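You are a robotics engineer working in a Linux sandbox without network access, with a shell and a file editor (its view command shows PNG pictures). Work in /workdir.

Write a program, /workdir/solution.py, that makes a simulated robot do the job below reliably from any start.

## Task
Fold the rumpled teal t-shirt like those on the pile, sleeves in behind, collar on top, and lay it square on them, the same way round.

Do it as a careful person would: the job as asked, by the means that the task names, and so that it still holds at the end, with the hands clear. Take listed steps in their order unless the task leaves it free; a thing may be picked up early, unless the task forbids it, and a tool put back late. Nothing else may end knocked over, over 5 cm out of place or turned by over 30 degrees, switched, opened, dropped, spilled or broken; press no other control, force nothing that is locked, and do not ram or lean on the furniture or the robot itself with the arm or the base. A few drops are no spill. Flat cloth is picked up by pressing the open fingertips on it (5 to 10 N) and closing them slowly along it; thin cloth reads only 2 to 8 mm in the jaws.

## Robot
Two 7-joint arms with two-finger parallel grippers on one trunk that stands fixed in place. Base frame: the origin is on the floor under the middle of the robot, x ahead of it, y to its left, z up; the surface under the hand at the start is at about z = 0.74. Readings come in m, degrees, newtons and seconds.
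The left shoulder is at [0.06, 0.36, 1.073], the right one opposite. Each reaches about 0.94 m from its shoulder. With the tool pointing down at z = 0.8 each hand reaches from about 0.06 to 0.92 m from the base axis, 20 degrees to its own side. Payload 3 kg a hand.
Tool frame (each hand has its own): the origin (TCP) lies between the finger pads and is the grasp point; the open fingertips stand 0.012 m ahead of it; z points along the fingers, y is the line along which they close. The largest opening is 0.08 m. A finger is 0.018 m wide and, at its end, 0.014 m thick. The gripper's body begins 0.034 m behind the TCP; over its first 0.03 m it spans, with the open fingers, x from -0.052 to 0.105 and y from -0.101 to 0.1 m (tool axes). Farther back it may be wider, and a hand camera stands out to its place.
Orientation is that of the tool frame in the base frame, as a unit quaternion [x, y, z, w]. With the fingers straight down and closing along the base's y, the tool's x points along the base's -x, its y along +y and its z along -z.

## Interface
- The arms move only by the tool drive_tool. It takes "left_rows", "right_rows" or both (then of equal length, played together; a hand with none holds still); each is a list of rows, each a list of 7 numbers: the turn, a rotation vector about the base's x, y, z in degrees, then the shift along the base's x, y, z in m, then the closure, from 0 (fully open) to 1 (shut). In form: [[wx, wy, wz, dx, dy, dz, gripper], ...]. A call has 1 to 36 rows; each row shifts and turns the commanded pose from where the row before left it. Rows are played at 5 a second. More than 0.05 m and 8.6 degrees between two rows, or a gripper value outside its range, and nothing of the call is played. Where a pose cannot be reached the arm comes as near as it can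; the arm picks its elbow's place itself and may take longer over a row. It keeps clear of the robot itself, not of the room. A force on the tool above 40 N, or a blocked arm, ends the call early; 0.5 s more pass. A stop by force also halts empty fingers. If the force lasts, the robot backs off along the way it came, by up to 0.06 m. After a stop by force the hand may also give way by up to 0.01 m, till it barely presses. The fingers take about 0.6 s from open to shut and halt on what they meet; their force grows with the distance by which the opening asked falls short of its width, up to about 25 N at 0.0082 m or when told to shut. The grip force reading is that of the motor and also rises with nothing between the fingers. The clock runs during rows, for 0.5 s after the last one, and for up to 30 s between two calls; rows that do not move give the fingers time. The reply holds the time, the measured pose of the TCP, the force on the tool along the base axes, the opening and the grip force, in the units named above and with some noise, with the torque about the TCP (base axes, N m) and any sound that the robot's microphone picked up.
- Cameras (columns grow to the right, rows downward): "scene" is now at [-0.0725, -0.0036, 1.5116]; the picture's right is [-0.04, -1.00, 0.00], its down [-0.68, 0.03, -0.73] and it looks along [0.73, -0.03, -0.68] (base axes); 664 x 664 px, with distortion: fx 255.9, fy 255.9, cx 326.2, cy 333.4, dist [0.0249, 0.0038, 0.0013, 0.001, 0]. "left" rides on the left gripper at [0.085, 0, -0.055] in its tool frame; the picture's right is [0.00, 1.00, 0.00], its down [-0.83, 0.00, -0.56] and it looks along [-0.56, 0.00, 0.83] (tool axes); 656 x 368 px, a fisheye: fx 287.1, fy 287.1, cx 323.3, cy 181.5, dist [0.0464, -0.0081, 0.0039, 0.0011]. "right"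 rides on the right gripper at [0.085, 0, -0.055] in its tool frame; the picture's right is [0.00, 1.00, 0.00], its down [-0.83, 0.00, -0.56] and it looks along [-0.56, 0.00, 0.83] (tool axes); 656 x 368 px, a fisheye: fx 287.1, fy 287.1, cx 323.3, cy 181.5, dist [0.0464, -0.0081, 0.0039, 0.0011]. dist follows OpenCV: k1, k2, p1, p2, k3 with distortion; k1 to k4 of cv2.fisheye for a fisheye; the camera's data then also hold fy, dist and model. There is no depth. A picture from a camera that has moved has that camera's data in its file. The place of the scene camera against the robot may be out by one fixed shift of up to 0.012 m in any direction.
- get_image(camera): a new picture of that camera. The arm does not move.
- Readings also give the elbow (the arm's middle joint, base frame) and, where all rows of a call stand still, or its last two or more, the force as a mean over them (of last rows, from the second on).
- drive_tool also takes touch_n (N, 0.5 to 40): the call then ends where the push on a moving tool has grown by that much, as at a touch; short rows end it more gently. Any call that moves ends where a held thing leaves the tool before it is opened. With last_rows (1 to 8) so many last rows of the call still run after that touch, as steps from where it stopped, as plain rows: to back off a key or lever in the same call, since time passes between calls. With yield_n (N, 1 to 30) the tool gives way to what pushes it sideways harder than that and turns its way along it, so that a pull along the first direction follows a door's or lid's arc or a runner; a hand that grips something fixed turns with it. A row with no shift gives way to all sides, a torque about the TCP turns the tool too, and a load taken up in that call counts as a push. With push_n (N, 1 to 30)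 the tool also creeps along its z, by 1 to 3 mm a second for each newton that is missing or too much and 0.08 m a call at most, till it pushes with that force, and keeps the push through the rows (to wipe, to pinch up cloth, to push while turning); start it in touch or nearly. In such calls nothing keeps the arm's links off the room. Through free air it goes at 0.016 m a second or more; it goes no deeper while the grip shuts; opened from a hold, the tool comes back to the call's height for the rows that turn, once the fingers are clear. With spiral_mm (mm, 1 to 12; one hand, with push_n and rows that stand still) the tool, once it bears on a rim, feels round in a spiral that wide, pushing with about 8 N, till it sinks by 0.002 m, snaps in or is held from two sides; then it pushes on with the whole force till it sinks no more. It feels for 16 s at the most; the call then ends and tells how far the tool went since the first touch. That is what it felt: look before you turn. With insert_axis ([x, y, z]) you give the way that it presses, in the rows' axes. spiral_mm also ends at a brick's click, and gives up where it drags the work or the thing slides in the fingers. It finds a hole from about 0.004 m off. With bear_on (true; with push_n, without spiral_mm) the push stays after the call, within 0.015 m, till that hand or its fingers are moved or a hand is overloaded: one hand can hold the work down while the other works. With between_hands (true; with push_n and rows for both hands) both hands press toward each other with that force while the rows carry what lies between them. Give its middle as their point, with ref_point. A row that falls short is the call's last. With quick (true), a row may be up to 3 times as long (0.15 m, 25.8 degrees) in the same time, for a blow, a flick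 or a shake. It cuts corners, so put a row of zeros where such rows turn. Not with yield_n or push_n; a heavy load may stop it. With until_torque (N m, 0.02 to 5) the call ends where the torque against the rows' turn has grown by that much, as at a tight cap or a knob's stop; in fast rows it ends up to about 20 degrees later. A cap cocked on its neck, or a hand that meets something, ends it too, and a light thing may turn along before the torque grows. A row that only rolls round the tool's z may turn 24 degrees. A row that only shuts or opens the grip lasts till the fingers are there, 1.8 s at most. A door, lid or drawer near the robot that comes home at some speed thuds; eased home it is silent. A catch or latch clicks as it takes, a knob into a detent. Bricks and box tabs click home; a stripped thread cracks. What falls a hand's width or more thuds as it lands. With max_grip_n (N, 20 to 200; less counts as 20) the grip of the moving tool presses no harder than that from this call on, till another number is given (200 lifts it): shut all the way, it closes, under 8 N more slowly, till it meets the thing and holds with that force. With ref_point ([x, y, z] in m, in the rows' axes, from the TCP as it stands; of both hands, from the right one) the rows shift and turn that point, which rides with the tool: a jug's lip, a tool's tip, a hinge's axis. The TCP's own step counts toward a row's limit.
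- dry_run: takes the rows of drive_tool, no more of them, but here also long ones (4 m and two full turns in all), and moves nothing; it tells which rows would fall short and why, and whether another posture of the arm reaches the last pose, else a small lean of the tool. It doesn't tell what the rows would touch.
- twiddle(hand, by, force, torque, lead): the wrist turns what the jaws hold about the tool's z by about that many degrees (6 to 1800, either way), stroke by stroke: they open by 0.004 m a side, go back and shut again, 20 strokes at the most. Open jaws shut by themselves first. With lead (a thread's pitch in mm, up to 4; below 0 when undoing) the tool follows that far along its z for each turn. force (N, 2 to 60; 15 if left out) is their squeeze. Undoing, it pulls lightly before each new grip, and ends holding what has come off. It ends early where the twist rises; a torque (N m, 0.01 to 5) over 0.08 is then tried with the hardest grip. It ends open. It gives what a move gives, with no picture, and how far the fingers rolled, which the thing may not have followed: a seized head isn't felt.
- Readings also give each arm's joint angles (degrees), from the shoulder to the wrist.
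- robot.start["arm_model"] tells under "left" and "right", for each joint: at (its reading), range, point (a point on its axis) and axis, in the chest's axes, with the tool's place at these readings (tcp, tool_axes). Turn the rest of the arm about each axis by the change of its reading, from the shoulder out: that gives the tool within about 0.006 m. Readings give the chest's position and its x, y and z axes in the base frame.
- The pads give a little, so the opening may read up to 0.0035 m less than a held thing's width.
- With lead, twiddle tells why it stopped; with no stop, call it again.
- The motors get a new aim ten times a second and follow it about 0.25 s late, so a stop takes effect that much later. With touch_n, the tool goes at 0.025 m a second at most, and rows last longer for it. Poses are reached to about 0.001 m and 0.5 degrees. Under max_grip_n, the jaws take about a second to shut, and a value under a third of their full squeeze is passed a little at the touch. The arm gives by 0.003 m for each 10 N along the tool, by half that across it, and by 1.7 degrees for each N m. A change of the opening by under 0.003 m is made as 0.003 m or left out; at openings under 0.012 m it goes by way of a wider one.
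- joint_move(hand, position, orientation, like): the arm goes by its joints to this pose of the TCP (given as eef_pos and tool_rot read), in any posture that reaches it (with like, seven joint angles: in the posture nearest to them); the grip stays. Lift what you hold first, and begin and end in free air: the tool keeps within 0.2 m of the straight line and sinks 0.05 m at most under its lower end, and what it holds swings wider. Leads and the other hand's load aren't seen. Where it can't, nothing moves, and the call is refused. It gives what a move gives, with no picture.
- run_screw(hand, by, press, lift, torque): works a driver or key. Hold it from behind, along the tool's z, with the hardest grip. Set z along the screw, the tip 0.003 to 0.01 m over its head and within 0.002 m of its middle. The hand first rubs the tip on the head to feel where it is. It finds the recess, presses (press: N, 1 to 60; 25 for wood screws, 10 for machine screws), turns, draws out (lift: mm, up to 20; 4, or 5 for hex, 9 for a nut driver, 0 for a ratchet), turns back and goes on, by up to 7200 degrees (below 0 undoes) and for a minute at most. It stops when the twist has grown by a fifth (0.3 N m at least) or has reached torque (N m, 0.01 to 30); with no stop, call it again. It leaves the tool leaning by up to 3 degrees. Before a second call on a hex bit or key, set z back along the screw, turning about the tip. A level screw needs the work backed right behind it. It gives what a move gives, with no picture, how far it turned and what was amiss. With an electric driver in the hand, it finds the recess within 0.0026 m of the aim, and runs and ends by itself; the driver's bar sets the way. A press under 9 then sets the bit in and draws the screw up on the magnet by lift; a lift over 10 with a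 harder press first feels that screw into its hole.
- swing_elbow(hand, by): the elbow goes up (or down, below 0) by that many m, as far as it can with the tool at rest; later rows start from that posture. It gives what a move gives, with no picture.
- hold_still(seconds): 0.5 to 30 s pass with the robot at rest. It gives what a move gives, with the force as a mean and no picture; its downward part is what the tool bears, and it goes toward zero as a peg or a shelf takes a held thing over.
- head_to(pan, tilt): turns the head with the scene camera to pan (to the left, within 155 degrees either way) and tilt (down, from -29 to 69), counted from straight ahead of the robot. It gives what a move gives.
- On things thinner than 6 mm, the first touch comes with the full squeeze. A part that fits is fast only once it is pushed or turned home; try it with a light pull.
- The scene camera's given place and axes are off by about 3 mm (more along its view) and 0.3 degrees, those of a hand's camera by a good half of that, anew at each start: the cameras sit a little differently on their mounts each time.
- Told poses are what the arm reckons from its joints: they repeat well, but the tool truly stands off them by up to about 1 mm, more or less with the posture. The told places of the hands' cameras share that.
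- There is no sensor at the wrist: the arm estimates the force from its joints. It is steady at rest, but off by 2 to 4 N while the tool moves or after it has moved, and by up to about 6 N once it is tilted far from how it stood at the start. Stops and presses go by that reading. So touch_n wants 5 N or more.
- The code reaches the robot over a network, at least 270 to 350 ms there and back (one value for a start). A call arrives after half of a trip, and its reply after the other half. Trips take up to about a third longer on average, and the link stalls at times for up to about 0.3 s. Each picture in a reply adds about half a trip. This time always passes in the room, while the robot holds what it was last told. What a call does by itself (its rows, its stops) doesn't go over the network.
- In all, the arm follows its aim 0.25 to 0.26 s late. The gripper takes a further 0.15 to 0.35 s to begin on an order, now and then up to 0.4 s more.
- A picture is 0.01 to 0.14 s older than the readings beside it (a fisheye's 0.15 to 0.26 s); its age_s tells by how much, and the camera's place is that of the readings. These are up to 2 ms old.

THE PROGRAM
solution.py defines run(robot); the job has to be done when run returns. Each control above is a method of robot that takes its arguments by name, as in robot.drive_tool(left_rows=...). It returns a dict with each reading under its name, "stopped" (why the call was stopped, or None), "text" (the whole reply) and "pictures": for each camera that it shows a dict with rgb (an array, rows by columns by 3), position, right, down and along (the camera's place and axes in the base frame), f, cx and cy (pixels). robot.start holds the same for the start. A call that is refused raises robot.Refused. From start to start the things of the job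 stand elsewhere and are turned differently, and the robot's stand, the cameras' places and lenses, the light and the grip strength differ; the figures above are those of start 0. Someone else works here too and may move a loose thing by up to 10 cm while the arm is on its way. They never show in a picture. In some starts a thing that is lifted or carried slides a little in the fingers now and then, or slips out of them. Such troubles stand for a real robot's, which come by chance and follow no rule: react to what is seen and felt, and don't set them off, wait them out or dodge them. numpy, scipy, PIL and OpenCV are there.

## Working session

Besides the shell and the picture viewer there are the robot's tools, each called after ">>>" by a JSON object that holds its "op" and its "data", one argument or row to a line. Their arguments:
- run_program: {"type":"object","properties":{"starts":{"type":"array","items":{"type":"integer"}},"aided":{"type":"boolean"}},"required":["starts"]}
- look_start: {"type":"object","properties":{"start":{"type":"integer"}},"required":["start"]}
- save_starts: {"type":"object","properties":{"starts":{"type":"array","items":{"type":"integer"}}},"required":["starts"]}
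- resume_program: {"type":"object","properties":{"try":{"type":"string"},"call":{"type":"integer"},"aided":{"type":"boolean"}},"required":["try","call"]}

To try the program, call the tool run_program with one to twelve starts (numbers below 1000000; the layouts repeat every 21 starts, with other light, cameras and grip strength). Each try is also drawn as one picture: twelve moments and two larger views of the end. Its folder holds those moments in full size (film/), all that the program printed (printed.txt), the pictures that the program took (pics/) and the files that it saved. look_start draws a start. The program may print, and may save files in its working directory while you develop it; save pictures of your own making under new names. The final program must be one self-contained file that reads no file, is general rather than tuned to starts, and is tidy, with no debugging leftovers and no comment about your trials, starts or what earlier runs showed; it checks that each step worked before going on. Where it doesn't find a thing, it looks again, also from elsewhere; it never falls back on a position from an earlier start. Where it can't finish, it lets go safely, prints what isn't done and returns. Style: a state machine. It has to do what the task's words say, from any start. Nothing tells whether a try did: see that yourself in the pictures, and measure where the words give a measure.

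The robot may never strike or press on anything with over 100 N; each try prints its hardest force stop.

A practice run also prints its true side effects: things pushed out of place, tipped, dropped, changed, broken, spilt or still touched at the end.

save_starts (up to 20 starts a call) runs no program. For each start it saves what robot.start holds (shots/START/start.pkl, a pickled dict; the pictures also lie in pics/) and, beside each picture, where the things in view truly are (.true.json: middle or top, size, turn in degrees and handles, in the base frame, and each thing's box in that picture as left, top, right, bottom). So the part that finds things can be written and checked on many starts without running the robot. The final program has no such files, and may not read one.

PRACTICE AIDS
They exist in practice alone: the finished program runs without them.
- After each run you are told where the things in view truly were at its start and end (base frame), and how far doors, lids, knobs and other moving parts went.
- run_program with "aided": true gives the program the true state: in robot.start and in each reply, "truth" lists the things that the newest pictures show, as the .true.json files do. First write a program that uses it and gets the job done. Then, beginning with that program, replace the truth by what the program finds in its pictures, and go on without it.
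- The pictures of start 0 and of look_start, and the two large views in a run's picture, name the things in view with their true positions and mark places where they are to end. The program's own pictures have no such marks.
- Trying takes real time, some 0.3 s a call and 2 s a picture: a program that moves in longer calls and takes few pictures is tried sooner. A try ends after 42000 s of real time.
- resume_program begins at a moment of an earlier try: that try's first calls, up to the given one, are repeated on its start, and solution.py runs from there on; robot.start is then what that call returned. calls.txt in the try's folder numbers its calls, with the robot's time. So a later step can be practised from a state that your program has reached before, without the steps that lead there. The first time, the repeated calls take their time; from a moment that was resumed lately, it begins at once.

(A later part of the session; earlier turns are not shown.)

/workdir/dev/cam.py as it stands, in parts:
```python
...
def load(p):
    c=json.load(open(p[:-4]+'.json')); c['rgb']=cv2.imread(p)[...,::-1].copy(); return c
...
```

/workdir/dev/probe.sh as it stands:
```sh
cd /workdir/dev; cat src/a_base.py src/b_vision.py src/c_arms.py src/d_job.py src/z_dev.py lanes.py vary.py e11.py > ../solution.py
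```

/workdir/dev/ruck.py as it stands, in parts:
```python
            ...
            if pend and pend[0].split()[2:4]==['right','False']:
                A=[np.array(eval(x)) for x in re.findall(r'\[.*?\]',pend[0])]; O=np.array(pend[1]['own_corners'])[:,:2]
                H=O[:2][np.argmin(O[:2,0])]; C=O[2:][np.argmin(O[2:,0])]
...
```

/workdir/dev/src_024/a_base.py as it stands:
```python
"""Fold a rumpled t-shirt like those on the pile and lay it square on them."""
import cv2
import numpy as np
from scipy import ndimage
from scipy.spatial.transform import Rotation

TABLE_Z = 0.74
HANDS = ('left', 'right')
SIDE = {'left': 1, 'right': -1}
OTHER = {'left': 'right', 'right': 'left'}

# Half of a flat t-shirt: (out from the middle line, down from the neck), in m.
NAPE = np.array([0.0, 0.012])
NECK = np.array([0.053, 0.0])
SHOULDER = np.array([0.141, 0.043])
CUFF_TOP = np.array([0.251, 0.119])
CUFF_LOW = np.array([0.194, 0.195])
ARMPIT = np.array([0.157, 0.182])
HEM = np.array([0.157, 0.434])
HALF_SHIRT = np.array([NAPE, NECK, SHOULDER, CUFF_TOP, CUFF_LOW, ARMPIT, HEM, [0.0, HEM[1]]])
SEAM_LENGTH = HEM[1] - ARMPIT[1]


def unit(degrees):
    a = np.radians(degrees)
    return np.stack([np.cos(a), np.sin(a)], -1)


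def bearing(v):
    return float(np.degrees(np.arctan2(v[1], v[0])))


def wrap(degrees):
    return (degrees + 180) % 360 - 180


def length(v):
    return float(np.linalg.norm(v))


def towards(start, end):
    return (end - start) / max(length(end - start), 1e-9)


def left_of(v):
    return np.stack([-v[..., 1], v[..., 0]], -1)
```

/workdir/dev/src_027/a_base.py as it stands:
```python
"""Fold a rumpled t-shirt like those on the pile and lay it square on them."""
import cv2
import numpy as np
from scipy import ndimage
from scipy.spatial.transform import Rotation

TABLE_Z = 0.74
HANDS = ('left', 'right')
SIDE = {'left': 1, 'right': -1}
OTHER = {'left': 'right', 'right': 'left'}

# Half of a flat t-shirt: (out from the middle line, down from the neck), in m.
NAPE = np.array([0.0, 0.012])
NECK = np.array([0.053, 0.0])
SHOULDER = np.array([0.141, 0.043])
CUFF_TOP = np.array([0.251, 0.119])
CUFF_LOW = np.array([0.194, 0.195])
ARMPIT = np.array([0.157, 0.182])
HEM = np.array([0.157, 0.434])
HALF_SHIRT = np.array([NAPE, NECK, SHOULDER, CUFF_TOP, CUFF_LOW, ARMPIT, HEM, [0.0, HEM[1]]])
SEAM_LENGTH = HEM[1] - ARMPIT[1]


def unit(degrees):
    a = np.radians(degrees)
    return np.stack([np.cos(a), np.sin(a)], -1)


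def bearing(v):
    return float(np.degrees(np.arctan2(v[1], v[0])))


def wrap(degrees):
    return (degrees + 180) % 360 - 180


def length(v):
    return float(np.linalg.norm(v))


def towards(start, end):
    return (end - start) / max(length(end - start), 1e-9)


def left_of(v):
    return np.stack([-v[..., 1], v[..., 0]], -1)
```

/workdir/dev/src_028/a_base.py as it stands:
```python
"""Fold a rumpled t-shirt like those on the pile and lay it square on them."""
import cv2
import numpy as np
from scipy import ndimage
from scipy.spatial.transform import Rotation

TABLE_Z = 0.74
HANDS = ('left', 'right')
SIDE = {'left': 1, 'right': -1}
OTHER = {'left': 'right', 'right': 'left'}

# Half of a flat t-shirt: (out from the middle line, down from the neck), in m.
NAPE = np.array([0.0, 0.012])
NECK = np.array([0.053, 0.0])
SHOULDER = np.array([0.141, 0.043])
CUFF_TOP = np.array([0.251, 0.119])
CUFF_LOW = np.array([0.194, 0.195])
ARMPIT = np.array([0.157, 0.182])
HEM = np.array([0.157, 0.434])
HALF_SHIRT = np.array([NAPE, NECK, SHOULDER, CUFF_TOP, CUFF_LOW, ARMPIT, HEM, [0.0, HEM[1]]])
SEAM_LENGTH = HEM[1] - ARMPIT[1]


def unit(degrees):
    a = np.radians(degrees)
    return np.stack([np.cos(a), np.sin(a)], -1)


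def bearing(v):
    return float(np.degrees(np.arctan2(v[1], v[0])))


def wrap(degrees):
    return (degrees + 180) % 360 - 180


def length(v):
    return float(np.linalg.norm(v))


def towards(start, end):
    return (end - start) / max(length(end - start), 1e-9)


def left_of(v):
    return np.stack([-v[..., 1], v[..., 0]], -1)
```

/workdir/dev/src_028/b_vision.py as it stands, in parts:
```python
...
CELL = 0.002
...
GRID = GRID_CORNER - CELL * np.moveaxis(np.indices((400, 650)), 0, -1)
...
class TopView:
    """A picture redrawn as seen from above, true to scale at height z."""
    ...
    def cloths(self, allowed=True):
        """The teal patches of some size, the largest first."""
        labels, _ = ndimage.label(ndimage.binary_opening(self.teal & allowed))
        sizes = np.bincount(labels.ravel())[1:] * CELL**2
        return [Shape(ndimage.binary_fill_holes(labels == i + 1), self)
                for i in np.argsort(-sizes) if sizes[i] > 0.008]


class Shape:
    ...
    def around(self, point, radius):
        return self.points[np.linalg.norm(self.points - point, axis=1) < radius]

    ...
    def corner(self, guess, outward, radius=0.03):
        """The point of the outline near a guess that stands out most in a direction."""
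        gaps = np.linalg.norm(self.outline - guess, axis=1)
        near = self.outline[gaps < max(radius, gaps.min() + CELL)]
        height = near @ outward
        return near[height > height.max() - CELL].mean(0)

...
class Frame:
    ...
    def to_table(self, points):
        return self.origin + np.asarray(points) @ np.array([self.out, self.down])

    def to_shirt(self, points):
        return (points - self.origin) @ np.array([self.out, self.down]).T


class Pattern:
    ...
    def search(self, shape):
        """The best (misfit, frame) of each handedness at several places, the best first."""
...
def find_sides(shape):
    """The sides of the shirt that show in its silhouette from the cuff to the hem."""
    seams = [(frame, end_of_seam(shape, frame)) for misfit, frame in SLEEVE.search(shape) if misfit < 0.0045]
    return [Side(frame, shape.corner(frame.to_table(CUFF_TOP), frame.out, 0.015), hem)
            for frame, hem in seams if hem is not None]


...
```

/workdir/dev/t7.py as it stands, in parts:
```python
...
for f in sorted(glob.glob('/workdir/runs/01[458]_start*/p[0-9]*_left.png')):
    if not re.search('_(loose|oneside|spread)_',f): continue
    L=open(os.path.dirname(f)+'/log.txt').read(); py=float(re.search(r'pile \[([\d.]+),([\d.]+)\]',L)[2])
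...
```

```bash
cd /workdir/dev; python3 ruck.py 028 027 | tail -50; cat top.py
```

```text
028:27 p062  572 -220   13   11   11  -18  324  397  424  306   91   34 yaw -98.0 82.0
028:27 p074  572 -220   18   15    9  -15  325  392  402  325   67   38 yaw -98.0 82.0
028:27 p086  572 -220    9    7   17  -14  321  396  395  318   78   43 yaw -94.0 86.0
028:27 p098  572 -220   18   13   17  -15  329  383  408  325   58   41 yaw -93.0 87.0
028:27 p110  572 -220    8    4   14  -19  322  386  397  310   76   46 yaw -96.0 84.0
028:27 p122  572 -220   17   12   12  -19  324  380  398  322   58   34 yaw -95.0 85.0
028:28 p070  572 -322   15   13    4  -14  323  406  416  322   84   31 yaw -102.0 78.0
028:28 p082  572 -322    5    6    6  -12  327  395  412  301   94   35 yaw -93.0 87.0
028:28 p094  572 -322   14   13   14  -14  329  344  357  320   24   51 yaw -94.0 86.0
028:28 p106  572 -322    6    3   14  -13  321  401  419  311   90   34 yaw -96.0 84.0
028:29 p059  524 -322   16    6   -6  -17  321  401  424  308   93   34 yaw -102.0 78.0
028:29 p071  524 -322   16   11    2  -16  320  411  418  317   94   24 yaw -97.0 83.0
028:30 p059  518 -324    3    4    8  -18  332  361  376  309   52   39 yaw -101.0 79.0
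028:30 p071  518 -324   10    9   14  -19  324  410  422  317   93   23 yaw -92.0 88.0
028:31 p190  570 -320   13   12   11  -19  327  397  414  321   76   33 yaw -99.0 81.0
028:31 p202  570 -320   13   11    0  -16  323  388  436  321   67   28 yaw -99.0 81.0
028:43 p055  522 -222   13   11    0  -18  315  408  415  330   78   34 yaw -97.0 83.0
028:43 p067  522 -222   13   10    4  -19  323  414  420  318   96   26 yaw -93.0 87.0
028:44 p058  520 -320    8   11   12  -18  318  407  422  310   97   27 yaw -97.0 83.0
028:44 p070  520 -320   13   15    9  -13  324  407  417  322   85   29 yaw -95.0 85.0
028:63 p056  568 -270   10   12   -3  -12  322  391  416  318   73   48 yaw -100.0 80.0
028:63 p068  568 -270   16   11   -1  -16  319  405  420  320   85   27 yaw -100.0 80.0
027:11 p058  572 -322    8   13   12  -16  326  403  422  320   83   28 yaw -104.0 76.0
027:11 p070  572 -322   15   14   16  -13  326  396  431  314   82   28 yaw -98.0 82.0
027:12 p062  522 -220   15   12    7  -15  322  368  379  323   45   43 yaw -99.0 81.0
027:12 p074  522 -220    9    4   10  -14  322  394  415  311   83   30 yaw -93.0 87.0
027:12 p086  522 -220   15   12   13  -15  332  381  394  319   62   40 yaw -96.0 84.0
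027:12 p098  522 -220   11    6   17  -16  316  401  408  310   91   34 yaw -94.0 86.0
027:13 p060  524 -318   16    9   13  -21  324  380  398  322   58   38 yaw -101.0 79.0
027:13 p072  524 -318   18   12   14  -20  320  399  414  325   74   33 yaw -95.0 85.0
027:14 p058  524 -324   15    8   17  -13  318  375  382  321   54   45 yaw -101.0 79.0
027:14 p070  524 -324   14    8    6   -9  324  399  398  321   78   34 yaw -97.0 83.0
027:15 p058  520 -326   12    9   11  -21  327  399  425  309   90   38 yaw -103.0 77.0
027:15 p070  520 -326   13    9   13  -15  328  395  425  321   74   32 yaw -100.0 80.0
027:16 p076  572 -272   16   12    9  -20  317  410  416  323   87   30 yaw -101.0 79.0
027:16 p088  572 -272   17   12    7  -17  321  402  411  326   76   35 yaw -94.0 86.0
027:17 p059  524 -324   14    9    5  -16  329  339  370  311   28   38 yaw -99.0 81.0
027:17 p071  524 -324   17   12    8  -14  326  400  413  321   79   36 yaw -98.0 82.0
027:18 p072  524 -226   18    7   12  -19  322  387  406  318   69   39 yaw -97.0 83.0
027:18 p084  524 -226   13    9   16  -21  327  398  413  319   79   31 yaw -94.0 86.0
027:19 p055  524 -226   15    9    4  -17  324  351  374  309   42   41 yaw -99.0 81.0
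027:19 p067  524 -226   16   11    6  -18  322  410  415  322   88   27 yaw -96.0 84.0
027:20 p055  572 -224   13    9   13  -22  327  341  351  326   15   42 yaw -98.0 82.0
027:20 p067  572 -224    8   -2   14  -22  318  402  426  313   89   27 yaw -94.0 86.0
027:21 p112  574 -272   15   13    8  -15  322  403  416  318   85   27 yaw -93.0 87.0
027:22 p055  520 -226   12    7    4  -19  329  405  423  313   92   26 yaw -98.0 82.0
027:22 p067  520 -226   16   11   12  -18  322  404  420  321   83   31 yaw -95.0 85.0
near right cuffdx cuffdy hemdx hemdy dist | farlen nearlen hem-cuff cuff-neck top
[-0.03 -0.03  0.01  0.13 -0.13 -0.04 -0.38  1.    0.87  0.09  0.94 -0.67]
[ 541. -272.   13.    9.    9.  -16.  324.  392.  407.  317.   75.   34.] [24. 47.  4.  4.  6.  4.  4. 18. 19.  6. 19.  6.]
import sys,glob,re
from cam import *
# usage: top.py run cols size lane:call ...  : contrast-stretched top views of the mat
run=sys.argv[1]; cols=int(sys.argv[2]); size=int(sys.argv[3]); ims=[]
for a in sys.argv[4:]:
    k,pat=a.split(':')
    for f in sorted(glob.glob(f'/workdir/runs/{run}_start{k}/p[0-9]*.png')):
        n=os.path.basename(f)[:-4]
        if n.endswith('scene') or not (int(n[1:4])==int(pat) if pat.isdigit() else re.search(pat,n)): continue
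        c=load(f); im=ortho(c,0.745,0.48,0.94,-0.28,0.36,0.001).astype(np.float32)
        r,g,b=np.moveaxis(im,-1,0); m=(r<0.7*np.minimum(g,b)-4)
        v=(g+b)/2; med=np.median(v[m]) if m.any() else 100
        s=np.clip(150+(v/med-1)*330,0,255)
        im[m]=np.stack([s*0.55,s,s],-1)[m]
        im=np.ascontiguousarray(grid(np.clip(im,0,255).astype(np.uint8),0.94,0.36,0.001))
        for o in c['truth']:
            if 'lies_open' in o:
                for key,v in o.items():
                    if isinstance(v,list) and v and isinstance(v[0],list) and len(v)==4 and 'own' in key:
                        for i,p in enumerate(v): cv2.circle(im,(int((0.36-p[1])*1000),int((0.94-p[0])*1000)),4,(255,0,0) if i<2 else (255,0,255),-1)
        cv2.putText(im,f'{k} {n[:-5]}',(5,im.shape[0]-8),0,0.8,(255,255,0),2); ims.append(im)
save('/workdir/dev/o.png',tile(ims,cols,size)); print(len(ims))
```

```bash
cd /workdir/runs; for d in 027_*; do echo $d $(head -1 $d/log.txt); done; grep -A14 -m1 "^carry" 027_start16/log.txt | cut -c1-250; grep -A14 -m1 "^carry" 027_start21/log.txt | cut -c1-250; ls 027_start16 | head -60 | tr '\n' ' '
```

```text
027_start11 lane 11 {'PACKET_LEAN': 5, 'TEST': {}}
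027_start12 lane 12 {'PACKET_LEAN': 0, 'TEST': {}}
027_start13 lane 13 {'PACKET_LEAN': 5, 'TEST': {'lay': array([-0.025, 0. ])}}
027_start14 lane 14 {'PACKET_LEAN': 0, 'TEST': {}}
027_start15 lane 15 {'PACKET_LEAN': 5, 'TEST': {}}
027_start16 lane 16 {'PACKET_LEAN': 0, 'TEST': {'lay': array([0.01 , 0.022])}}
027_start17 lane 17 {'PACKET_LEAN': 5, 'TEST': {'clear': 1}}
027_start18 lane 18 {'PACKET_LEAN': 0, 'TEST': {}}
027_start19 lane 19 {'PACKET_LEAN': 5, 'TEST': {}}
027_start20 lane 20 {'PACKET_LEAN': 0, 'TEST': {'strip': 1}}
027_start21 lane 21 {'PACKET_LEAN': 5, 'TEST': {}}
027_start22 lane 22 {'PACKET_LEAN': 0, 'TEST': {}}
carry 0 [0.567,0.015,0.755,-1.112,29.992,-0.582,0.072] [0.716,0.012,0.755,178.888,-6.001,0.116,0.072] [0.841,-0.059,0.962,-88.145,25.328,-33.556,0.0] [0.846,-0.208,0.962,91.855,5.254,20.803,0.0] foot [0.592,-0.142]
   c107 t=280.3 r=5682 l[0.568,0.016,0.788] F[-2,-1,2] w71.1 r[0.715,0.012,0.79] F[-1,1,-1] w71.1 q [-34,-27,-4,70] [11,-8,62,-147] ey 0.14   
   c108 t=282.8 r=5765 l[0.568,0.015,0.762] F[-2,0,5] w70.8 r[0.715,0.012,0.79] F[0,2,-1] w71.1 q [-34,-25,-7,71] [11,-8,62,-147] ey 0.12  TOUCH 
   c109 t=285.4 r=5877 l[0.568,0.015,0.762] F[0,0,4] w70.8 r[0.716,0.012,0.761] F[0,1,2] w71.1 q [-34,-25,-7,71] [11,-9,61,-147] ey 0.12  TOUCH 
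   c110 t=288.2 r=6022 l[0.568,0.014,0.762] F[0,-2,8] w10.3 r[0.715,0.013,0.761] F[-1,-1,4] w9.9 q [-34,-25,-7,71] [11,-9,61,-147] ey 0.12   
   c111 t=290.6 r=6150 l[0.565,-0.045,0.962] F[-1,-2,0] w10.1 r[0.714,-0.048,0.961] F[0,1,-1] w9.9 q [-34,-25,21,63] [15,-6,78,-151] ey 0.21   
lifted
   c112 t=295.6 r=6422 l[0.842,-0.06,0.961] F[0,-3,2] w9.4 r[0.846,-0.209,0.96] F[0,0,-1] w9.2 q [22,7,27,-74] [6,18,62,-93] ey 0.25   
over
   c113 t=302.1 r=6697 l[0.629,0.113,0.88] F[0,-1,0] w29.4 r[0.634,-0.276,0.88] F[2,2,1] w30.1 q [7,-5,42,-61] [-4,2,38,-86] ey 0.29   
state inspect
   c114 t=306.3 r=6705 l[0.551,0.334,1.0] F[-1,-1,-1] w79.6 r[0.682,-0.143,1.099] F[0,1,-1] w79.6 q [-2,0,49,-46] [-14,8,85,15] ey 0.36   
   c115 pic p115_turned_right (0.24)
state choose
stage turned area 0.03381 print True
carry 0 [0.569,0.025,0.755,-2.428,29.964,-1.271,0.072] [0.715,0.019,0.755,177.572,-4.005,0.17,0.072] [0.843,-0.06,0.962,-88.007,26.854,-31.506,0.0] [0.848,-0.206,0.962,91.993,4.313,19.814,0.0] foot [0.594,-0.142]
   c131 t=346.9 r=7968 l[0.57,0.024,0.788] F[-2,-1,1] w73.3 r[0.717,0.019,0.79] F[-2,3,1] w70.9 q [-34,-30,-6,71] [13,-11,60,-143] ey 0.14   
   c132 t=349.2 r=8040 l[0.571,0.024,0.763] F[-2,1,2] w73.3 r[0.717,0.019,0.79] F[-2,2,0] w70.9 q [-34,-28,-8,71] [13,-11,60,-143] ey 0.13  TOUCH 
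   c133 t=351.7 r=8164 l[0.57,0.025,0.764] F[-1,1,1] w73.3 r[0.717,0.019,0.761] F[-2,2,3] w70.9 q [-34,-28,-8,72] [12,-12,59,-143] ey 0.13  TOUCH 
   c134 t=354.5 r=8327 l[0.57,0.024,0.764] F[1,-1,6] w10.9 r[0.717,0.019,0.76] F[-2,1,5] w10.9 q [-34,-28,-8,71] [12,-12,59,-143] ey 0.13   
   c135 t=356.9 r=8498 l[0.566,-0.034,0.962] F[-1,-1,-1] w10.6 r[0.713,-0.041,0.961] F[-3,1,-1] w9.9 q [-31,-27,19,62] [17,-8,78,-148] ey 0.22   
lifted
   c136 t=362.1 r=8808 l[0.842,-0.06,0.962] F[-3,0,0] w9.6 r[0.848,-0.208,0.96] F[0,2,-1] w9.2 q [20,4,26,-71] [6,16,64,-91] ey 0.25   
over
   c137 t=368.5 r=9043 l[0.631,0.112,0.88] F[-1,0,1] w30.0 r[0.636,-0.276,0.88] F[1,1,1] w30.4 q [8,-5,42,-61] [-2,1,38,-85] ey 0.29   
state inspect
   c138 t=372.1 r=9051 l[0.552,0.333,1.0] F[-2,-1,0] w79.9 r[0.684,-0.142,1.099] F[-2,2,0] w79.9 q [-2,0,50,-47] [-12,8,84,15] ey 0.36   
   c139 pic p139_turned_right (0.26)
state choose
stage turned area 0.03583 print True
calls.txt film film.png log.txt p002_survey_left.json p002_survey_left.png p005_survey_left.json p005_survey_left.png p007_loose_left.json p007_loose_left.png p017_loose_left.json p017_loose_left.png p027_loose_left.json p027_loose_left.png p034_trail_left.json p034_trail_left.png p042_trail_right.json p042_trail_right.png p052_spread_left.json p052_spread_left.png p061_fold_far_side_scene.json p061_fold_far_side_scene.png p064_loose_left.json p064_loose_left.png p073_fold_far_side_scene.json p073_fold_far_side_scene.png p076_loose_left.json p076_loose_left.png p085_fold_far_side_scene.json p085_fold_far_side_scene.png p088_oneside_left.json p088_oneside_left.png p096_strip_left.json p096_strip_left.png p105_packet_left.json p105_packet_left.png p115_turned_right.json p115_turned_right.png p118_fetch_pile_left.json p118_fetch_pile_left.png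 p125_fetch_pile_left.json p125_fetch_pile_left.png p127_turned_right.json p127_turned_right.png p137_check_lay_left.json p137_check_lay_left.png p139_check_lay_right.json p139_check_lay_right.png p150_check_lay_left.json p150_check_lay_left.png p152_check_lay_right.json p152_check_lay_right.png p162_check_lay_left.json p162_check_lay_left.png p164_check_lay_right.json p164_check_lay_right.png p170_return_pile_left.json p170_return_pile_left.png pics printed.txt 
```

```bash
cd /workdir/dev; cat replay.py cam.py | head -90; cat fake2.py | head -120
```

```text
"""replays a run's recorded pictures through its program, with the min-norm arm model"""
import sys,pickle,glob,os,re,numpy as np
from ik import *; from cam import load
np.set_printoptions(precision=2,suppress=True,linewidth=200)
run,k=sys.argv[1],int(sys.argv[2]); d=f'/workdir/runs/{run}_start{k}'; upto=int(sys.argv[3]); show=int(sys.argv[4]) if len(sys.argv)>4 else upto
LOGT=open(d+'/log.txt').read()
class Done(BaseException): pass
class F:
    class Refused(Exception): pass
    def __init__(s):
        s.start=pickle.load(open(f'/workdir/shots/{k}/start.pkl','rb')); s.st=dict(s.start); s.st['text']='time:'; s.n=0
        s.A={h:Arm(h) for h in('left','right')}; s.q={h:np.radians(s.st[h+'_joint angles']) for h in s.A}
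    def get_image(s,camera):
        s.n+=1; return {'pictures':{camera:load(glob.glob(f'{d}/p{s.n:03d}_*.png')[0])}}
    def drive_tool(s,**kw):
        s.n+=1; L=re.search(r'   c%d t=.*'%s.n,LOGT).group(0)
        P={h:np.array(eval(re.search(h[0]+r'(\[.*?\]) F',L).group(1))) for h in s.A}; W=dict(zip(s.A,re.findall(r' w([\d.]+)',L)))
        m=re.search(r'stopped in row (\d+)',L); n=len(kw.get('left_rows') or kw['right_rows']); n=int(m.group(1)) if m else n
        for h in s.A:
            p=np.array(s.st[h+'_eef_pos']); R=Rot.from_quat(s.st[h+'_tool_rot'])
            for i,r in enumerate(kw.get(h+'_rows',[])[:n]):
                for _ in range(2):
                    p=p+np.array(r[3:6])/2; R=Rot.from_rotvec(np.array(r[:3])/2,degrees=True)*R; s.q[h]=s.A[h].step(s.q[h],p,R.as_matrix())
                if s.n>=show and s.n==upto and i>n-4: print('     row',i+1,h,p,np.degrees(s.q[h]).round(),s.A[h].fk(s.q[h])[2][3])
            if 'TOUCH' in L or m: p=P[h]
            s.st[h+'_eef_pos']=p; s.st[h+'_tool_rot']=R.as_quat(); s.st[h+'_grip_width']=float(W[h])/1000
        if s.n>=show: print(s.n,*[x for h in s.A for x in(s.st[h+'_eef_pos'],np.degrees(s.q[h]).round().astype(int),s.A[h].fk(s.q[h])[2][3])],L[L.rfind(' w')+6:][:60])
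        s.st['stopped']='changed by as much' if 'TOUCH' in L else 'blocked' if m else None; s.st['time']=float(re.search(r't=([\d.]+)',L).group(1))
        if s.n>=upto: raise Done
        return dict(s.st)
os.chdir('/tmp/fk'); ns={}; exec(open(d+'/solution.py').read(),ns)
try: ns['run'](F())
except Done: pass
import numpy as np, cv2
def project(c, P):
    P=np.asarray(P,float); d=P-np.asarray(c['position'])
    x=d@np.asarray(c['right']); y=d@np.asarray(c['down']); z=d@np.asarray(c['along'])
    k=np.asarray(c['dist'])
    if c['model']=='fisheye':
        r=np.hypot(x,y)+1e-12; th=np.arctan2(r,z); t2=th*th
        td=th*(1+t2*(k[0]+t2*(k[1]+t2*(k[2]+t2*k[3]))))
        u=x/r*td; v=y/r*td
    else:
        z=np.maximum(z,1e-3); a=x/z;b=y/z;r2=a*a+b*b
        g=1+r2*(k[0]+r2*(k[1]+r2*k[4]))
        u=a*g+2*k[2]*a*b+k[3]*(r2+2*a*a); v=b*g+k[2]*(r2+2*b*b)+2*k[3]*a*b
    return np.stack([c['cx']+c['f']*u,c['cy']+c['fy']*v],-1)
def ortho(c,z=0.74,x0=0.35,x1=1.15,y0=-0.45,y1=0.8,res=0.002):
    xs=np.arange(x1,x0,-res); ys=np.arange(y1,y0,-res)
    X,Y=np.meshgrid(xs,ys,indexing='ij')
    uv=project(c,np.stack([X,Y,np.full_like(X,z)],-1)).astype(np.float32)
    return cv2.remap(np.ascontiguousarray(c['rgb']),uv[...,0],uv[...,1],cv2.INTER_CUBIC)
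def grid(im,x1=1.15,y1=0.8,res=0.002,step=0.1):
    im=im.copy();H,W=im.shape[:2]
    for x in np.arange(-1,2,step):
        r=int(round((x1-x)/res))
        if 0<=r<H:
            im[r,::4]=(255,255,0); cv2.putText(im,'%.2f'%x,(2,r-2),0,0.35,(255,0,0),1)
    for y in np.arange(-1,2,step):
        c=int(round((y1-y)/res))
        if 0<=c<W:
            im[::4,c]=(255,255,0); cv2.putText(im,'%.2f'%y,(c+2,10),0,0.35,(255,0,0),1)
    return im
def save(p,im): cv2.imwrite(p,im[...,::-1])
import json,glob,os
def load(p):
    c=json.load(open(p[:-4]+'.json')); c['rgb']=cv2.imread(p)[...,::-1].copy(); return c
def tile(ims,n,size=None):
    if size: ims=[cv2.resize(i,(int(i.shape[1]*size/i.shape[0]),size),interpolation=cv2.INTER_AREA if size<i.shape[0] else cv2.INTER_CUBIC) for i in ims]
    H=max(i.shape[0] for i in ims);W=max(i.shape[1] for i in ims)
    out=np.zeros((H*((len(ims)+n-1)//n),W*n,3),np.uint8)
    for k,i in enumerate(ims): out[k//n*H:k//n*H+i.shape[0],k%n*W:k%n*W+i.shape[1]]=i
    return out
"""kinematic stand-in with scripted silhouettes: crashes, row limits, reach, clearances"""
import numpy; numpy.set_printoptions(suppress=True,linewidth=200)
import pickle,sys,numpy as np,os,json,glob,cv2,time
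from scipy.spatial.transform import Rotation as Rot
sys.path.insert(0,'/workdir/dev')
from cam import load
from ik import Arm
ARM={h:Arm(h) for h in('left','right')}
SRC=sys.argv[1]
class Fake:
    class Refused(Exception): pass
    def __init__(s,k,ns):
        s.ns=ns; s.k=k
        s.start=pickle.load(open(f'/workdir/shots/{k}/start.pkl','rb')); s.st=dict(s.start); s.st['stopped']=None; s.st['text']='time:'
        s.first=load(glob.glob(f'/workdir/runs/005_start{k}/p01*.png')[0]); s.npic=0; s.rel={}; s.job=None; s.said=set(); s.gap={}; s.swings=[]
        s.yaw={h:0.0 for h in ('left','right')}
    def dry_run(s,**kw):
        s.st['time']+=.35; ok=True; ns=s.ns; Q={h:np.radians(s.st[h+'_joint angles']) for h in ARM}
        cur={h:[np.array(s.st[h+'_eef_pos']),Rot.from_quat(s.st[h+'_tool_rot'])] for h in ARM}
        for h in ARM:
            rows=kw.get(h+'_rows') or []; assert len(rows)<=36 and sum(np.linalg.norm(r[3:6]) for r in rows)<4 and sum(np.linalg.norm(r[:3]) for r in rows)<720
            for r in rows:
                cur[h][0]=cur[h][0]+r[3:6]; cur[h][1]=Rot.from_rotvec(r[:3],degrees=True)*cur[h][1]
                Q[h]=ARM[h].step(Q[h],cur[h][0],cur[h][1].as_matrix(),it=8)
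                if np.linalg.norm(ARM[h].fk(Q[h])[0]-cur[h][0])>0.004: ok=False
        return {'text':'every row is in reach' if ok else 'short','stopped':None}
    def joint_move(s,hand,position,orientation,like):
        q=ARM[hand].step(np.radians(like),np.array(position),Rot.from_quat(orientation).as_matrix(),it=30)
        s.st[hand+'_joint angles']=np.degrees(q).tolist(); s.st[hand+'_elbow']=ARM[hand].fk(q)[2][3].tolist(); s.st['time']+=2; s.swings.append((s.state,hand[0],round(np.degrees(q[2])))); s.st['stopped']=None
        return dict(s.st)
    def hold_still(s,seconds): s.st['time']+=seconds+.35; return dict(s.st)
    def get_image(s,camera):
        s.st['time']+=0.45; s.npic+=1
        if s.state=='survey':
            if s.st['left_eef_pos'][1]<0.3: return {'text':'','stopped':None,'pictures':{camera:s.first}}
            return {'text':'','stopped':None,'pictures':{camera:load(glob.glob(f'/workdir/runs/005_start{s.k}/p0[23]_tip_left.png')[0])}}
        if s.job.stage=='loose' and s.prev=='draw_nearer': return {'text':'','stopped':None,'pictures':{camera:{**s.first,'position':np.add(s.first['position'],[-0.04,-0.08,0]),'fake':1,'cam':camera}}}
        if s.job.stage=='loose' and s.prev=='survey': return {'text':'','stopped':None,'pictures':{camera:s.first}}
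        return {'text':'','stopped':None,'pictures':{camera:{**s.first,'fake':1,'cam':camera}}}
    def warn(s,what,*a):
        key=(what,s.state,a[0])
        if key not in s.said: s.said.add(key); print('  ',s.k,s.state,what,*a)
    def drive_tool(s,**kw):
        ns=s.ns; J=s.job; cur={}
        for h in ('left','right'): cur[h]=[np.array(s.st[h+'_eef_pos']),Rot.from_quat(s.st[h+'_tool_rot'])]
        n=len(kw.get('left_rows') or kw['right_rows']); assert 1<=n<=36; stop=None
        for i in range(n):
            P={}
            for h in cur:
                rows=kw.get(h+'_rows')
                if rows:
                    assert len(rows)==n; r=rows[i]
                    assert np.linalg.norm(r[:3])<=8.6 and np.linalg.norm(r[3:6])<=0.05 and 0<=r[6]<=1,r
                    cur[h][0]=cur[h][0]+r[3:6]; cur[h][1]=Rot.from_rotvec(r[:3],degrees=True)*cur[h][1]
                    if s.st[h+'_grip_width']<0.0061 and r[6]<0.99: s.rel[h]=cur[h][0][:2].copy()
                    s.st[h+'_grip_width']=max(0.006,0.08*(1-r[6]))
                p,R=cur[h]
                if 'touch_n' in kw and i==5 and p[2]>1: stop='the force changed by as much'
                if 'touch_n' in kw and p[2]<0.755 and rows: p[2]=0.755; stop='the force changed by as much'
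                ax=R.apply([0,0,1]); lean=np.degrees(np.arccos(min(1,-ax[2])))*ax[:2]/max(1e-9,np.linalg.norm(ax[:2]))
                yaw=ns['bearing']((ns['leaning'](lean).inv()*R).apply([-1,0,0])); s.yaw[h]+=ns['wrap'](yaw-s.yaw[h])
                P[h]=q=ns['pose'](p[:2],p[2],s.yaw[h],lean)
                if not rows: continue
                jq=ARM[h].step(np.radians(s.st[h+'_joint angles']),p,R.as_matrix()); s.st[h+'_joint angles']=np.degrees(jq).tolist(); x,_,JP,_=ARM[h].fk(jq); s.st[h+'_elbow']=JP[3].tolist()
                if np.linalg.norm(x-p)>0.006: s.warn('IK',h,np.round(q,3),np.round(np.degrees(jq)),round(np.linalg.norm(x-p),3))
                if h=='left' and J and J.home is not None:
                    py=J.home.centre[1]; hx=J.home.centre[0]+0.011-0.373; e=JP[3]; seg=e+np.linspace(0,1,24)[:,None]*(JP[5]-e); near=seg[np.abs(seg[:,0]-hx)<0.03]
                    m=min(py+0.10-0.13-e[1], np.hypot(max(0,abs(e[0]-hx)-0.065),max(0,py+0.04-0.13-e[1]))+min(0,py+0.04-0.13-e[1])*(abs(e[0]-hx)<0.065), py+0.04-0.09-near[:,1].max(initial=-1))
                    if m<s.gap.get(s.state,(9,))[0]: s.gap[s.state]=(round(float(m),3),np.round(e[:2],2).tolist(),np.round(p,2).tolist(),round(np.degrees(jq[2])))
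                sp=ns['stretch'](h,q)
                if sp>0.708: s.warn('REACH',h,round(sp,3),np.round(q,3))
                if not -205<ns['SIDE'][h]*(q[3]-ns['heading'](h,q[:2]))<115: s.warn('YAW',h,np.round(q,3))
                body=p+R.apply([[x,y,z] for x,y in((.105,.03),(.105,-.03),(-.04,.1),(-.04,-.1),(.03,.1),(.03,-.1)) for z in (-.034,)]+[[x,y,-.2] for x,y in((.07,0),(-.07,0),(0,.07),(0,-.07))])
                if J and J.pile is not None:
                    if (body[body[:,0]>J.near-0.03][:,2]<0.743).any(): s.warn('TABLE',h,np.round(q,3),round(body[:,2].min(),3))
                    if ((body[:,0]<J.near+0.0)&(body[:,1]>(J.home or J.pile).centre[1]+0.05)).any(): s.warn('DOOR',h,np.round(q,3))
                    if not J.clear_of_pile(q): s.warn('PILE',h,np.round(q,3))
            if ns['clearance'](P)<0.11: s.warn('CLOSE','',round(ns['clearance'](P),3),np.round(P['left'],2),np.round(P['right'],2))
            s.st['time']+=0.2
            if stop: break
        for h in cur: s.st[h+'_eef_pos']=cur[h][0].tolist(); s.st[h+'_tool_rot']=cur[h][1].as_quat().tolist()
        s.st['time']+=0.9; s.st['stopped']=stop
        return dict(s.st)
def scripted(f,ns):
    J=f.job; H=ns['HALF_SHIRT']; whole=np.vstack([H,H[::-1]*[-1,1]]); lo=ns['left_of']; tw=ns['towards']
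    if f.state=='trail':
        a=J.arms.aim[J.lead][:2]; d=tw(a,np.array([J.near+0.06,J.middle-0.19*ns['SIDE'][J.lead]])); L=0.36 if J.trailed<1+f.k%2 else 0.46
        return [np.array([a,a+d*L/2+lo(d)*.06,a+d*L,a+d*L/2-lo(d)*.06])]
    if f.prev=='draw_nearer':
        a=f.rel['left']; return [np.array([a+[0,-.02],a+[.05,.15],a+[0,.22],a+[-.1,.15]])]
    if f.prev=='spread':
        h='left' if f.k//2%2 else 'right'; a,b=f.rel[h],f.rel[ns['OTHER'][h]]
        A,B=np.array([.142,.42]),np.array([-.233,.122]); d=tw(A,B); loc=np.c_[(whole-A)@d,(whole-A)@lo(d)]
        e=tw(a,b); n=lo(e)*-np.sign(lo(e)[0]); out=[]
        for sg in (1,-1):
            Q=loc*[1,sg]; C=[]
            for p,q in zip(Q,np.roll(Q,-1,0)):
                if p[1]>=0: C.append(p)
                if p[1]*q[1]<0: C.append(p+(q-p)*p[1]/(p[1]-q[1]))
            C=np.array(C); out.append(a+C[:,:1]*e+C[:,1:]*n)
        return out
    if f.prev=='fold_far_side' or f.state=='fold_far_side':
        sl=J.sleeve_hand; e=ns['SIDE'][sl]; c=max(J.near+0.225,0.76); y=f.rel.get(sl,np.zeros(2))[1]+e*0.124
        w=whole.copy(); w[:,0]=np.minimum(w[:,0],0.0925)
        return [np.c_[c+w[:,0],y-e*w[:,1]]]
    if J.stage in('turned','laid'):
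        a=J.home.axis; c=lo(a)*0.088; p=J.parking if J.stage=='turned' else J.pile.foot+(0.025*a if not getattr(f,"tb",0) and f.k%4==1 else 0)
        f.mark=p+0.118*a
        return [np.array([p+c,p-c,p-c+0.232*a,p+c+0.232*a])]
    e=J.collar_way; hy=f.hem=(f.rel['right' if e>0 else 'left'][1]-e*0.014) if f.prev=='fold_near_side' else f.hem; x=max(J.near+0.012,0.545)+0.083
    w=whole.copy(); w[:,0]=np.clip(w[:,0],-0.083,0.083)
    if f.prev=='fold_in_half': w[:,1]=np.minimum(w[:,1],0.228); hy=f.rel['left'][1]-e*0.41
    return [np.c_[x+w[:,0],hy+e*(0.434-w[:,1])]]
os.makedirs('/tmp/fk',exist_ok=True); os.chdir('/tmp/fk')
for k in map(int,sys.argv[2:]):
    ns={}; exec(compile(open(SRC).read(),'solution.py','exec'),ns); f=Fake(k,ns); f.state=f.prev=None
    TV=ns['TopView']; init=TV.__init__
    def fake_init(self,picture,z):
        init(self,picture,z)
        if 'fake' not in picture: return
```

```bash
cd /workdir/dev; cat > corner.py <<'E'
import sys,glob,re,numpy as np
from cam import load
from multiprocessing import Pool
ns={}; exec(open('src/a_base.py').read()+open('src/b_vision.py').read(),ns); globals().update({k:v for k,v in ns.items() if not k.startswith('__')})
def one(f):
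    c=load(f); T=[o for o in c['truth'] if 'lies_open' in o]
    if not T or 'own_corners' not in T[0]: return []
    T=T[0]; v=TopView(c,0.745); cl=[s for s in v.cloths(GRID[...,1]<0.33) if s.area>0.04]
    if not cl: return []
    s=cl[0]; out=[]
    for sd in find_sides(s):
        O=np.array(T['own_corners'])[:2,:2]; d=np.linalg.norm(O-sd.hem,axis=1).min()
        sh=[len(s.around(sd.hem,r))*CELL**2/(np.pi*r*r) for r in (0.025,0.035,0.05)]
        out.append((f[14:].replace('_start',':')[:24],d,length(sd.hem-sd.frame.to_table(ARMPIT)),*sh,sd.frame.to_shirt(sd.hem)[0]))
    return out
fs=[f for r in sys.argv[1:] for f in sorted(glob.glob(f'/workdir/runs/{r}_start*/p[0-9]*_left.png')) if re.search('loose|oneside',f)]
with Pool(6) as p: R=[x for r in p.map(one,fs) for x in r]
import pickle; pickle.dump(R,open('/tmp/corner.pkl','wb'))
for r in sorted(R,key=lambda r:r[1]):
    if r[2]>SEAM_LENGTH-0.028: print(r[0],' '.join('%.3f'%v for v in r[1:]))
E
time python3 corner.py 024 027 028 | awk '{printf "%s | ", $0; if (NR%2==0) print ""}'
```

```text
028:24/p050_loose_left.p 0.001 0.261 0.293 0.293 0.281 0.095 | 028:27/p050_loose_left.p 0.001 0.255 0.318 0.307 0.292 0.113 | 
028:25/p059_oneside_left 0.001 0.263 0.297 0.288 0.273 0.125 | 028:31/p178_loose_left.p 0.001 0.259 0.304 0.297 0.283 0.105 | 
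028:24/p062_loose_left.p 0.001 0.259 0.324 0.317 0.298 0.123 | 028:24/p074_oneside_left 0.001 0.262 0.297 0.287 0.273 0.127 | 
028:26/p069_oneside_left 0.001 0.259 0.332 0.322 0.301 0.118 | 027:22/p055_loose_left.p 0.002 0.260 0.285 0.275 0.264 0.140 | 
027:16/p064_loose_left.p 0.002 0.255 0.291 0.293 0.283 0.122 | 028:44/p070_oneside_left 0.002 0.259 0.312 0.299 0.281 0.127 | 
027:11/p070_oneside_left 0.002 0.263 0.310 0.293 0.273 0.125 | 027:12/p098_oneside_left 0.002 0.257 0.322 0.300 0.283 0.130 | 
028:27/p062_loose_left.p 0.002 0.262 0.295 0.283 0.266 0.123 | 028:30/p047_loose_left.p 0.002 0.256 0.291 0.287 0.277 0.097 | 
027:12/p074_oneside_left 0.003 0.262 0.283 0.275 0.263 0.112 | 028:27/p122_oneside_left 0.003 0.258 0.295 0.287 0.273 0.110 | 
028:28/p082_oneside_left 0.003 0.261 0.291 0.281 0.265 0.120 | 027:12/p062_loose_left.p 0.003 0.256 0.285 0.276 0.262 0.139 | 
028:44/p046_loose_left.p 0.003 0.256 0.332 0.324 0.304 0.133 | 028:43/p067_oneside_left 0.003 0.261 0.287 0.283 0.273 0.131 | 
027:15/p070_oneside_left 0.003 0.262 0.312 0.300 0.284 0.126 | 027:15/p046_loose_left.p 0.003 0.259 0.320 0.306 0.285 0.112 | 
027:18/p060_loose_left.p 0.003 0.258 0.338 0.331 0.313 0.113 | 028:30/p071_oneside_left 0.003 0.259 0.350 0.325 0.297 0.134 | 
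027:16/p088_oneside_left 0.004 0.260 0.295 0.288 0.274 0.133 | 027:11/p058_loose_left.p 0.004 0.259 0.289 0.289 0.278 0.127 | 
028:25/p047_loose_left.p 0.004 0.261 0.297 0.286 0.268 0.140 | 027:17/p059_loose_left.p 0.004 0.262 0.297 0.284 0.266 0.133 | 
027:12/p086_loose_left.p 0.004 0.255 0.291 0.285 0.275 0.131 | 027:19/p067_oneside_left 0.004 0.259 0.314 0.299 0.281 0.140 | 
028:28/p210_loose_left.p 0.004 0.263 0.293 0.284 0.269 0.092 | 027:21/p112_oneside_left 0.004 0.260 0.293 0.281 0.261 0.138 | 
028:23/p164_loose_left.p 0.004 0.258 0.330 0.315 0.292 0.111 | 028:30/p059_loose_left.p 0.004 0.257 0.291 0.283 0.269 0.129 | 
028:27/p110_loose_left.p 0.004 0.254 0.285 0.283 0.272 0.123 | 027:13/p048_loose_left.p 0.004 0.254 0.302 0.291 0.277 0.108 | 
027:13/p060_loose_left.p 0.004 0.255 0.320 0.306 0.283 0.126 | 027:22/p067_oneside_left 0.004 0.261 0.314 0.302 0.285 0.132 | 
028:27/p098_oneside_left 0.004 0.258 0.312 0.305 0.288 0.107 | 028:44/p058_loose_left.p 0.004 0.262 0.299 0.284 0.266 0.140 | 
027:11/p046_loose_left.p 0.004 0.261 0.287 0.284 0.273 0.114 | 027:12/p050_loose_left.p 0.004 0.255 0.312 0.302 0.288 0.130 | 
028:63/p068_oneside_left 0.004 0.256 0.367 0.345 0.316 0.120 | 027:18/p084_oneside_left 0.005 0.259 0.289 0.284 0.272 0.127 | 
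027:15/p058_loose_left.p 0.005 0.263 0.289 0.284 0.273 0.124 | 028:26/p045_loose_left.p 0.005 0.238 0.395 0.385 0.354 0.135 | 
027:21/p100_loose_left.p 0.005 0.255 0.322 0.306 0.286 0.121 | 028:27/p086_loose_left.p 0.005 0.260 0.308 0.300 0.287 0.123 | 
027:17/p047_loose_left.p 0.005 0.261 0.314 0.303 0.286 0.125 | 027:20/p043_loose_left.p 0.005 0.258 0.310 0.300 0.285 0.109 | 
028:28/p094_loose_left.p 0.006 0.258 0.281 0.282 0.272 0.125 | 027:13/p072_oneside_left 0.006 0.257 0.338 0.319 0.292 0.130 | 
027:19/p043_loose_left.p 0.006 0.259 0.297 0.291 0.279 0.134 | 028:31/p202_oneside_left 0.006 0.255 0.287 0.285 0.275 0.130 | 
028:23/p047_loose_left.p 0.006 0.232 0.389 0.388 0.368 0.123 | 028:27/p074_oneside_left 0.006 0.260 0.304 0.290 0.272 0.102 | 
027:20/p055_loose_left.p 0.006 0.254 0.289 0.279 0.269 0.130 | 027:16/p076_loose_left.p 0.006 0.255 0.328 0.309 0.284 0.130 | 
027:19/p055_loose_left.p 0.006 0.256 0.308 0.291 0.270 0.137 | 027:18/p072_loose_left.p 0.006 0.259 0.293 0.284 0.271 0.130 | 
028:28/p106_oneside_left 0.006 0.267 0.261 0.257 0.250 0.121 | 028:28/p058_loose_left.p 0.007 0.255 0.318 0.308 0.289 0.123 | 
027:20/p067_oneside_left 0.007 0.256 0.310 0.298 0.281 0.133 | 028:28/p070_loose_left.p 0.007 0.262 0.302 0.288 0.268 0.138 | 
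027:22/p043_loose_left.p 0.008 0.256 0.316 0.305 0.289 0.117 | 027:14/p070_oneside_left 0.008 0.254 0.342 0.326 0.301 0.133 | 
027:17/p071_oneside_left 0.008 0.266 0.314 0.303 0.283 0.125 | 028:43/p055_loose_left.p 0.009 0.257 0.312 0.295 0.276 0.137 | 
027:14/p058_loose_left.p 0.009 0.253 0.338 0.325 0.302 0.122 | 028:29/p059_loose_left.p 0.009 0.258 0.277 0.269 0.254 0.141 | 
028:29/p071_oneside_left 0.009 0.252 0.334 0.312 0.291 0.153 | 028:63/p056_loose_left.p 0.009 0.254 0.275 0.272 0.263 0.122 | 
027:14/p046_loose_left.p 0.009 0.252 0.395 0.378 0.346 0.118 | 028:43/p043_loose_left.p 0.010 0.254 0.322 0.309 0.289 0.138 | 
028:31/p190_loose_left.p 0.011 0.259 0.271 0.269 0.261 0.126 | 028:25/p035_loose_left.p 0.013 0.260 0.304 0.294 0.280 0.131 | 
028:23/p096_oneside_left 0.013 0.234 0.438 0.421 0.386 0.124 | 028:63/p044_loose_left.p 0.014 0.254 0.316 0.309 0.293 0.115 | 
028:23/p071_loose_left.p 0.014 0.235 0.436 0.418 0.382 0.113 | 028:31/p166_loose_left.p 0.014 0.233 0.318 0.307 0.290 0.175 | 
028:31/p118_loose_left.p 0.014 0.232 0.428 0.416 0.387 0.114 | 028:29/p047_loose_left.p 0.014 0.255 0.297 0.289 0.272 0.118 | 
028:23/p176_oneside_left 0.015 0.253 0.375 0.362 0.334 0.125 | 028:26/p057_loose_left.p 0.015 0.254 0.403 0.379 0.342 0.125 | 
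028:23/p059_loose_left.p 0.021 0.234 0.452 0.440 0.395 0.126 | 028:31/p094_loose_left.p 0.021 0.231 0.446 0.427 0.395 0.110 | 
028:31/p106_loose_left.p 0.022 0.238 0.454 0.442 0.411 0.123 | 028:23/p084_loose_left.p 0.023 0.250 0.456 0.437 0.400 0.110 | 
028:31/p082_loose_left.p 0.031 0.232 0.456 0.453 0.427 0.113 | 028:27/p199_loose_left.p 0.034 0.225 0.430 0.428 0.405 0.139 | 
027:22/p043_loose_left.p 0.067 0.275 0.346 0.334 0.315 0.028 | 028:31/p070_loose_left.p 0.077 0.254 0.324 0.311 0.295 0.060 | 
real	0m14.892s
user	0m24.937s
sys	0m3.396s
```

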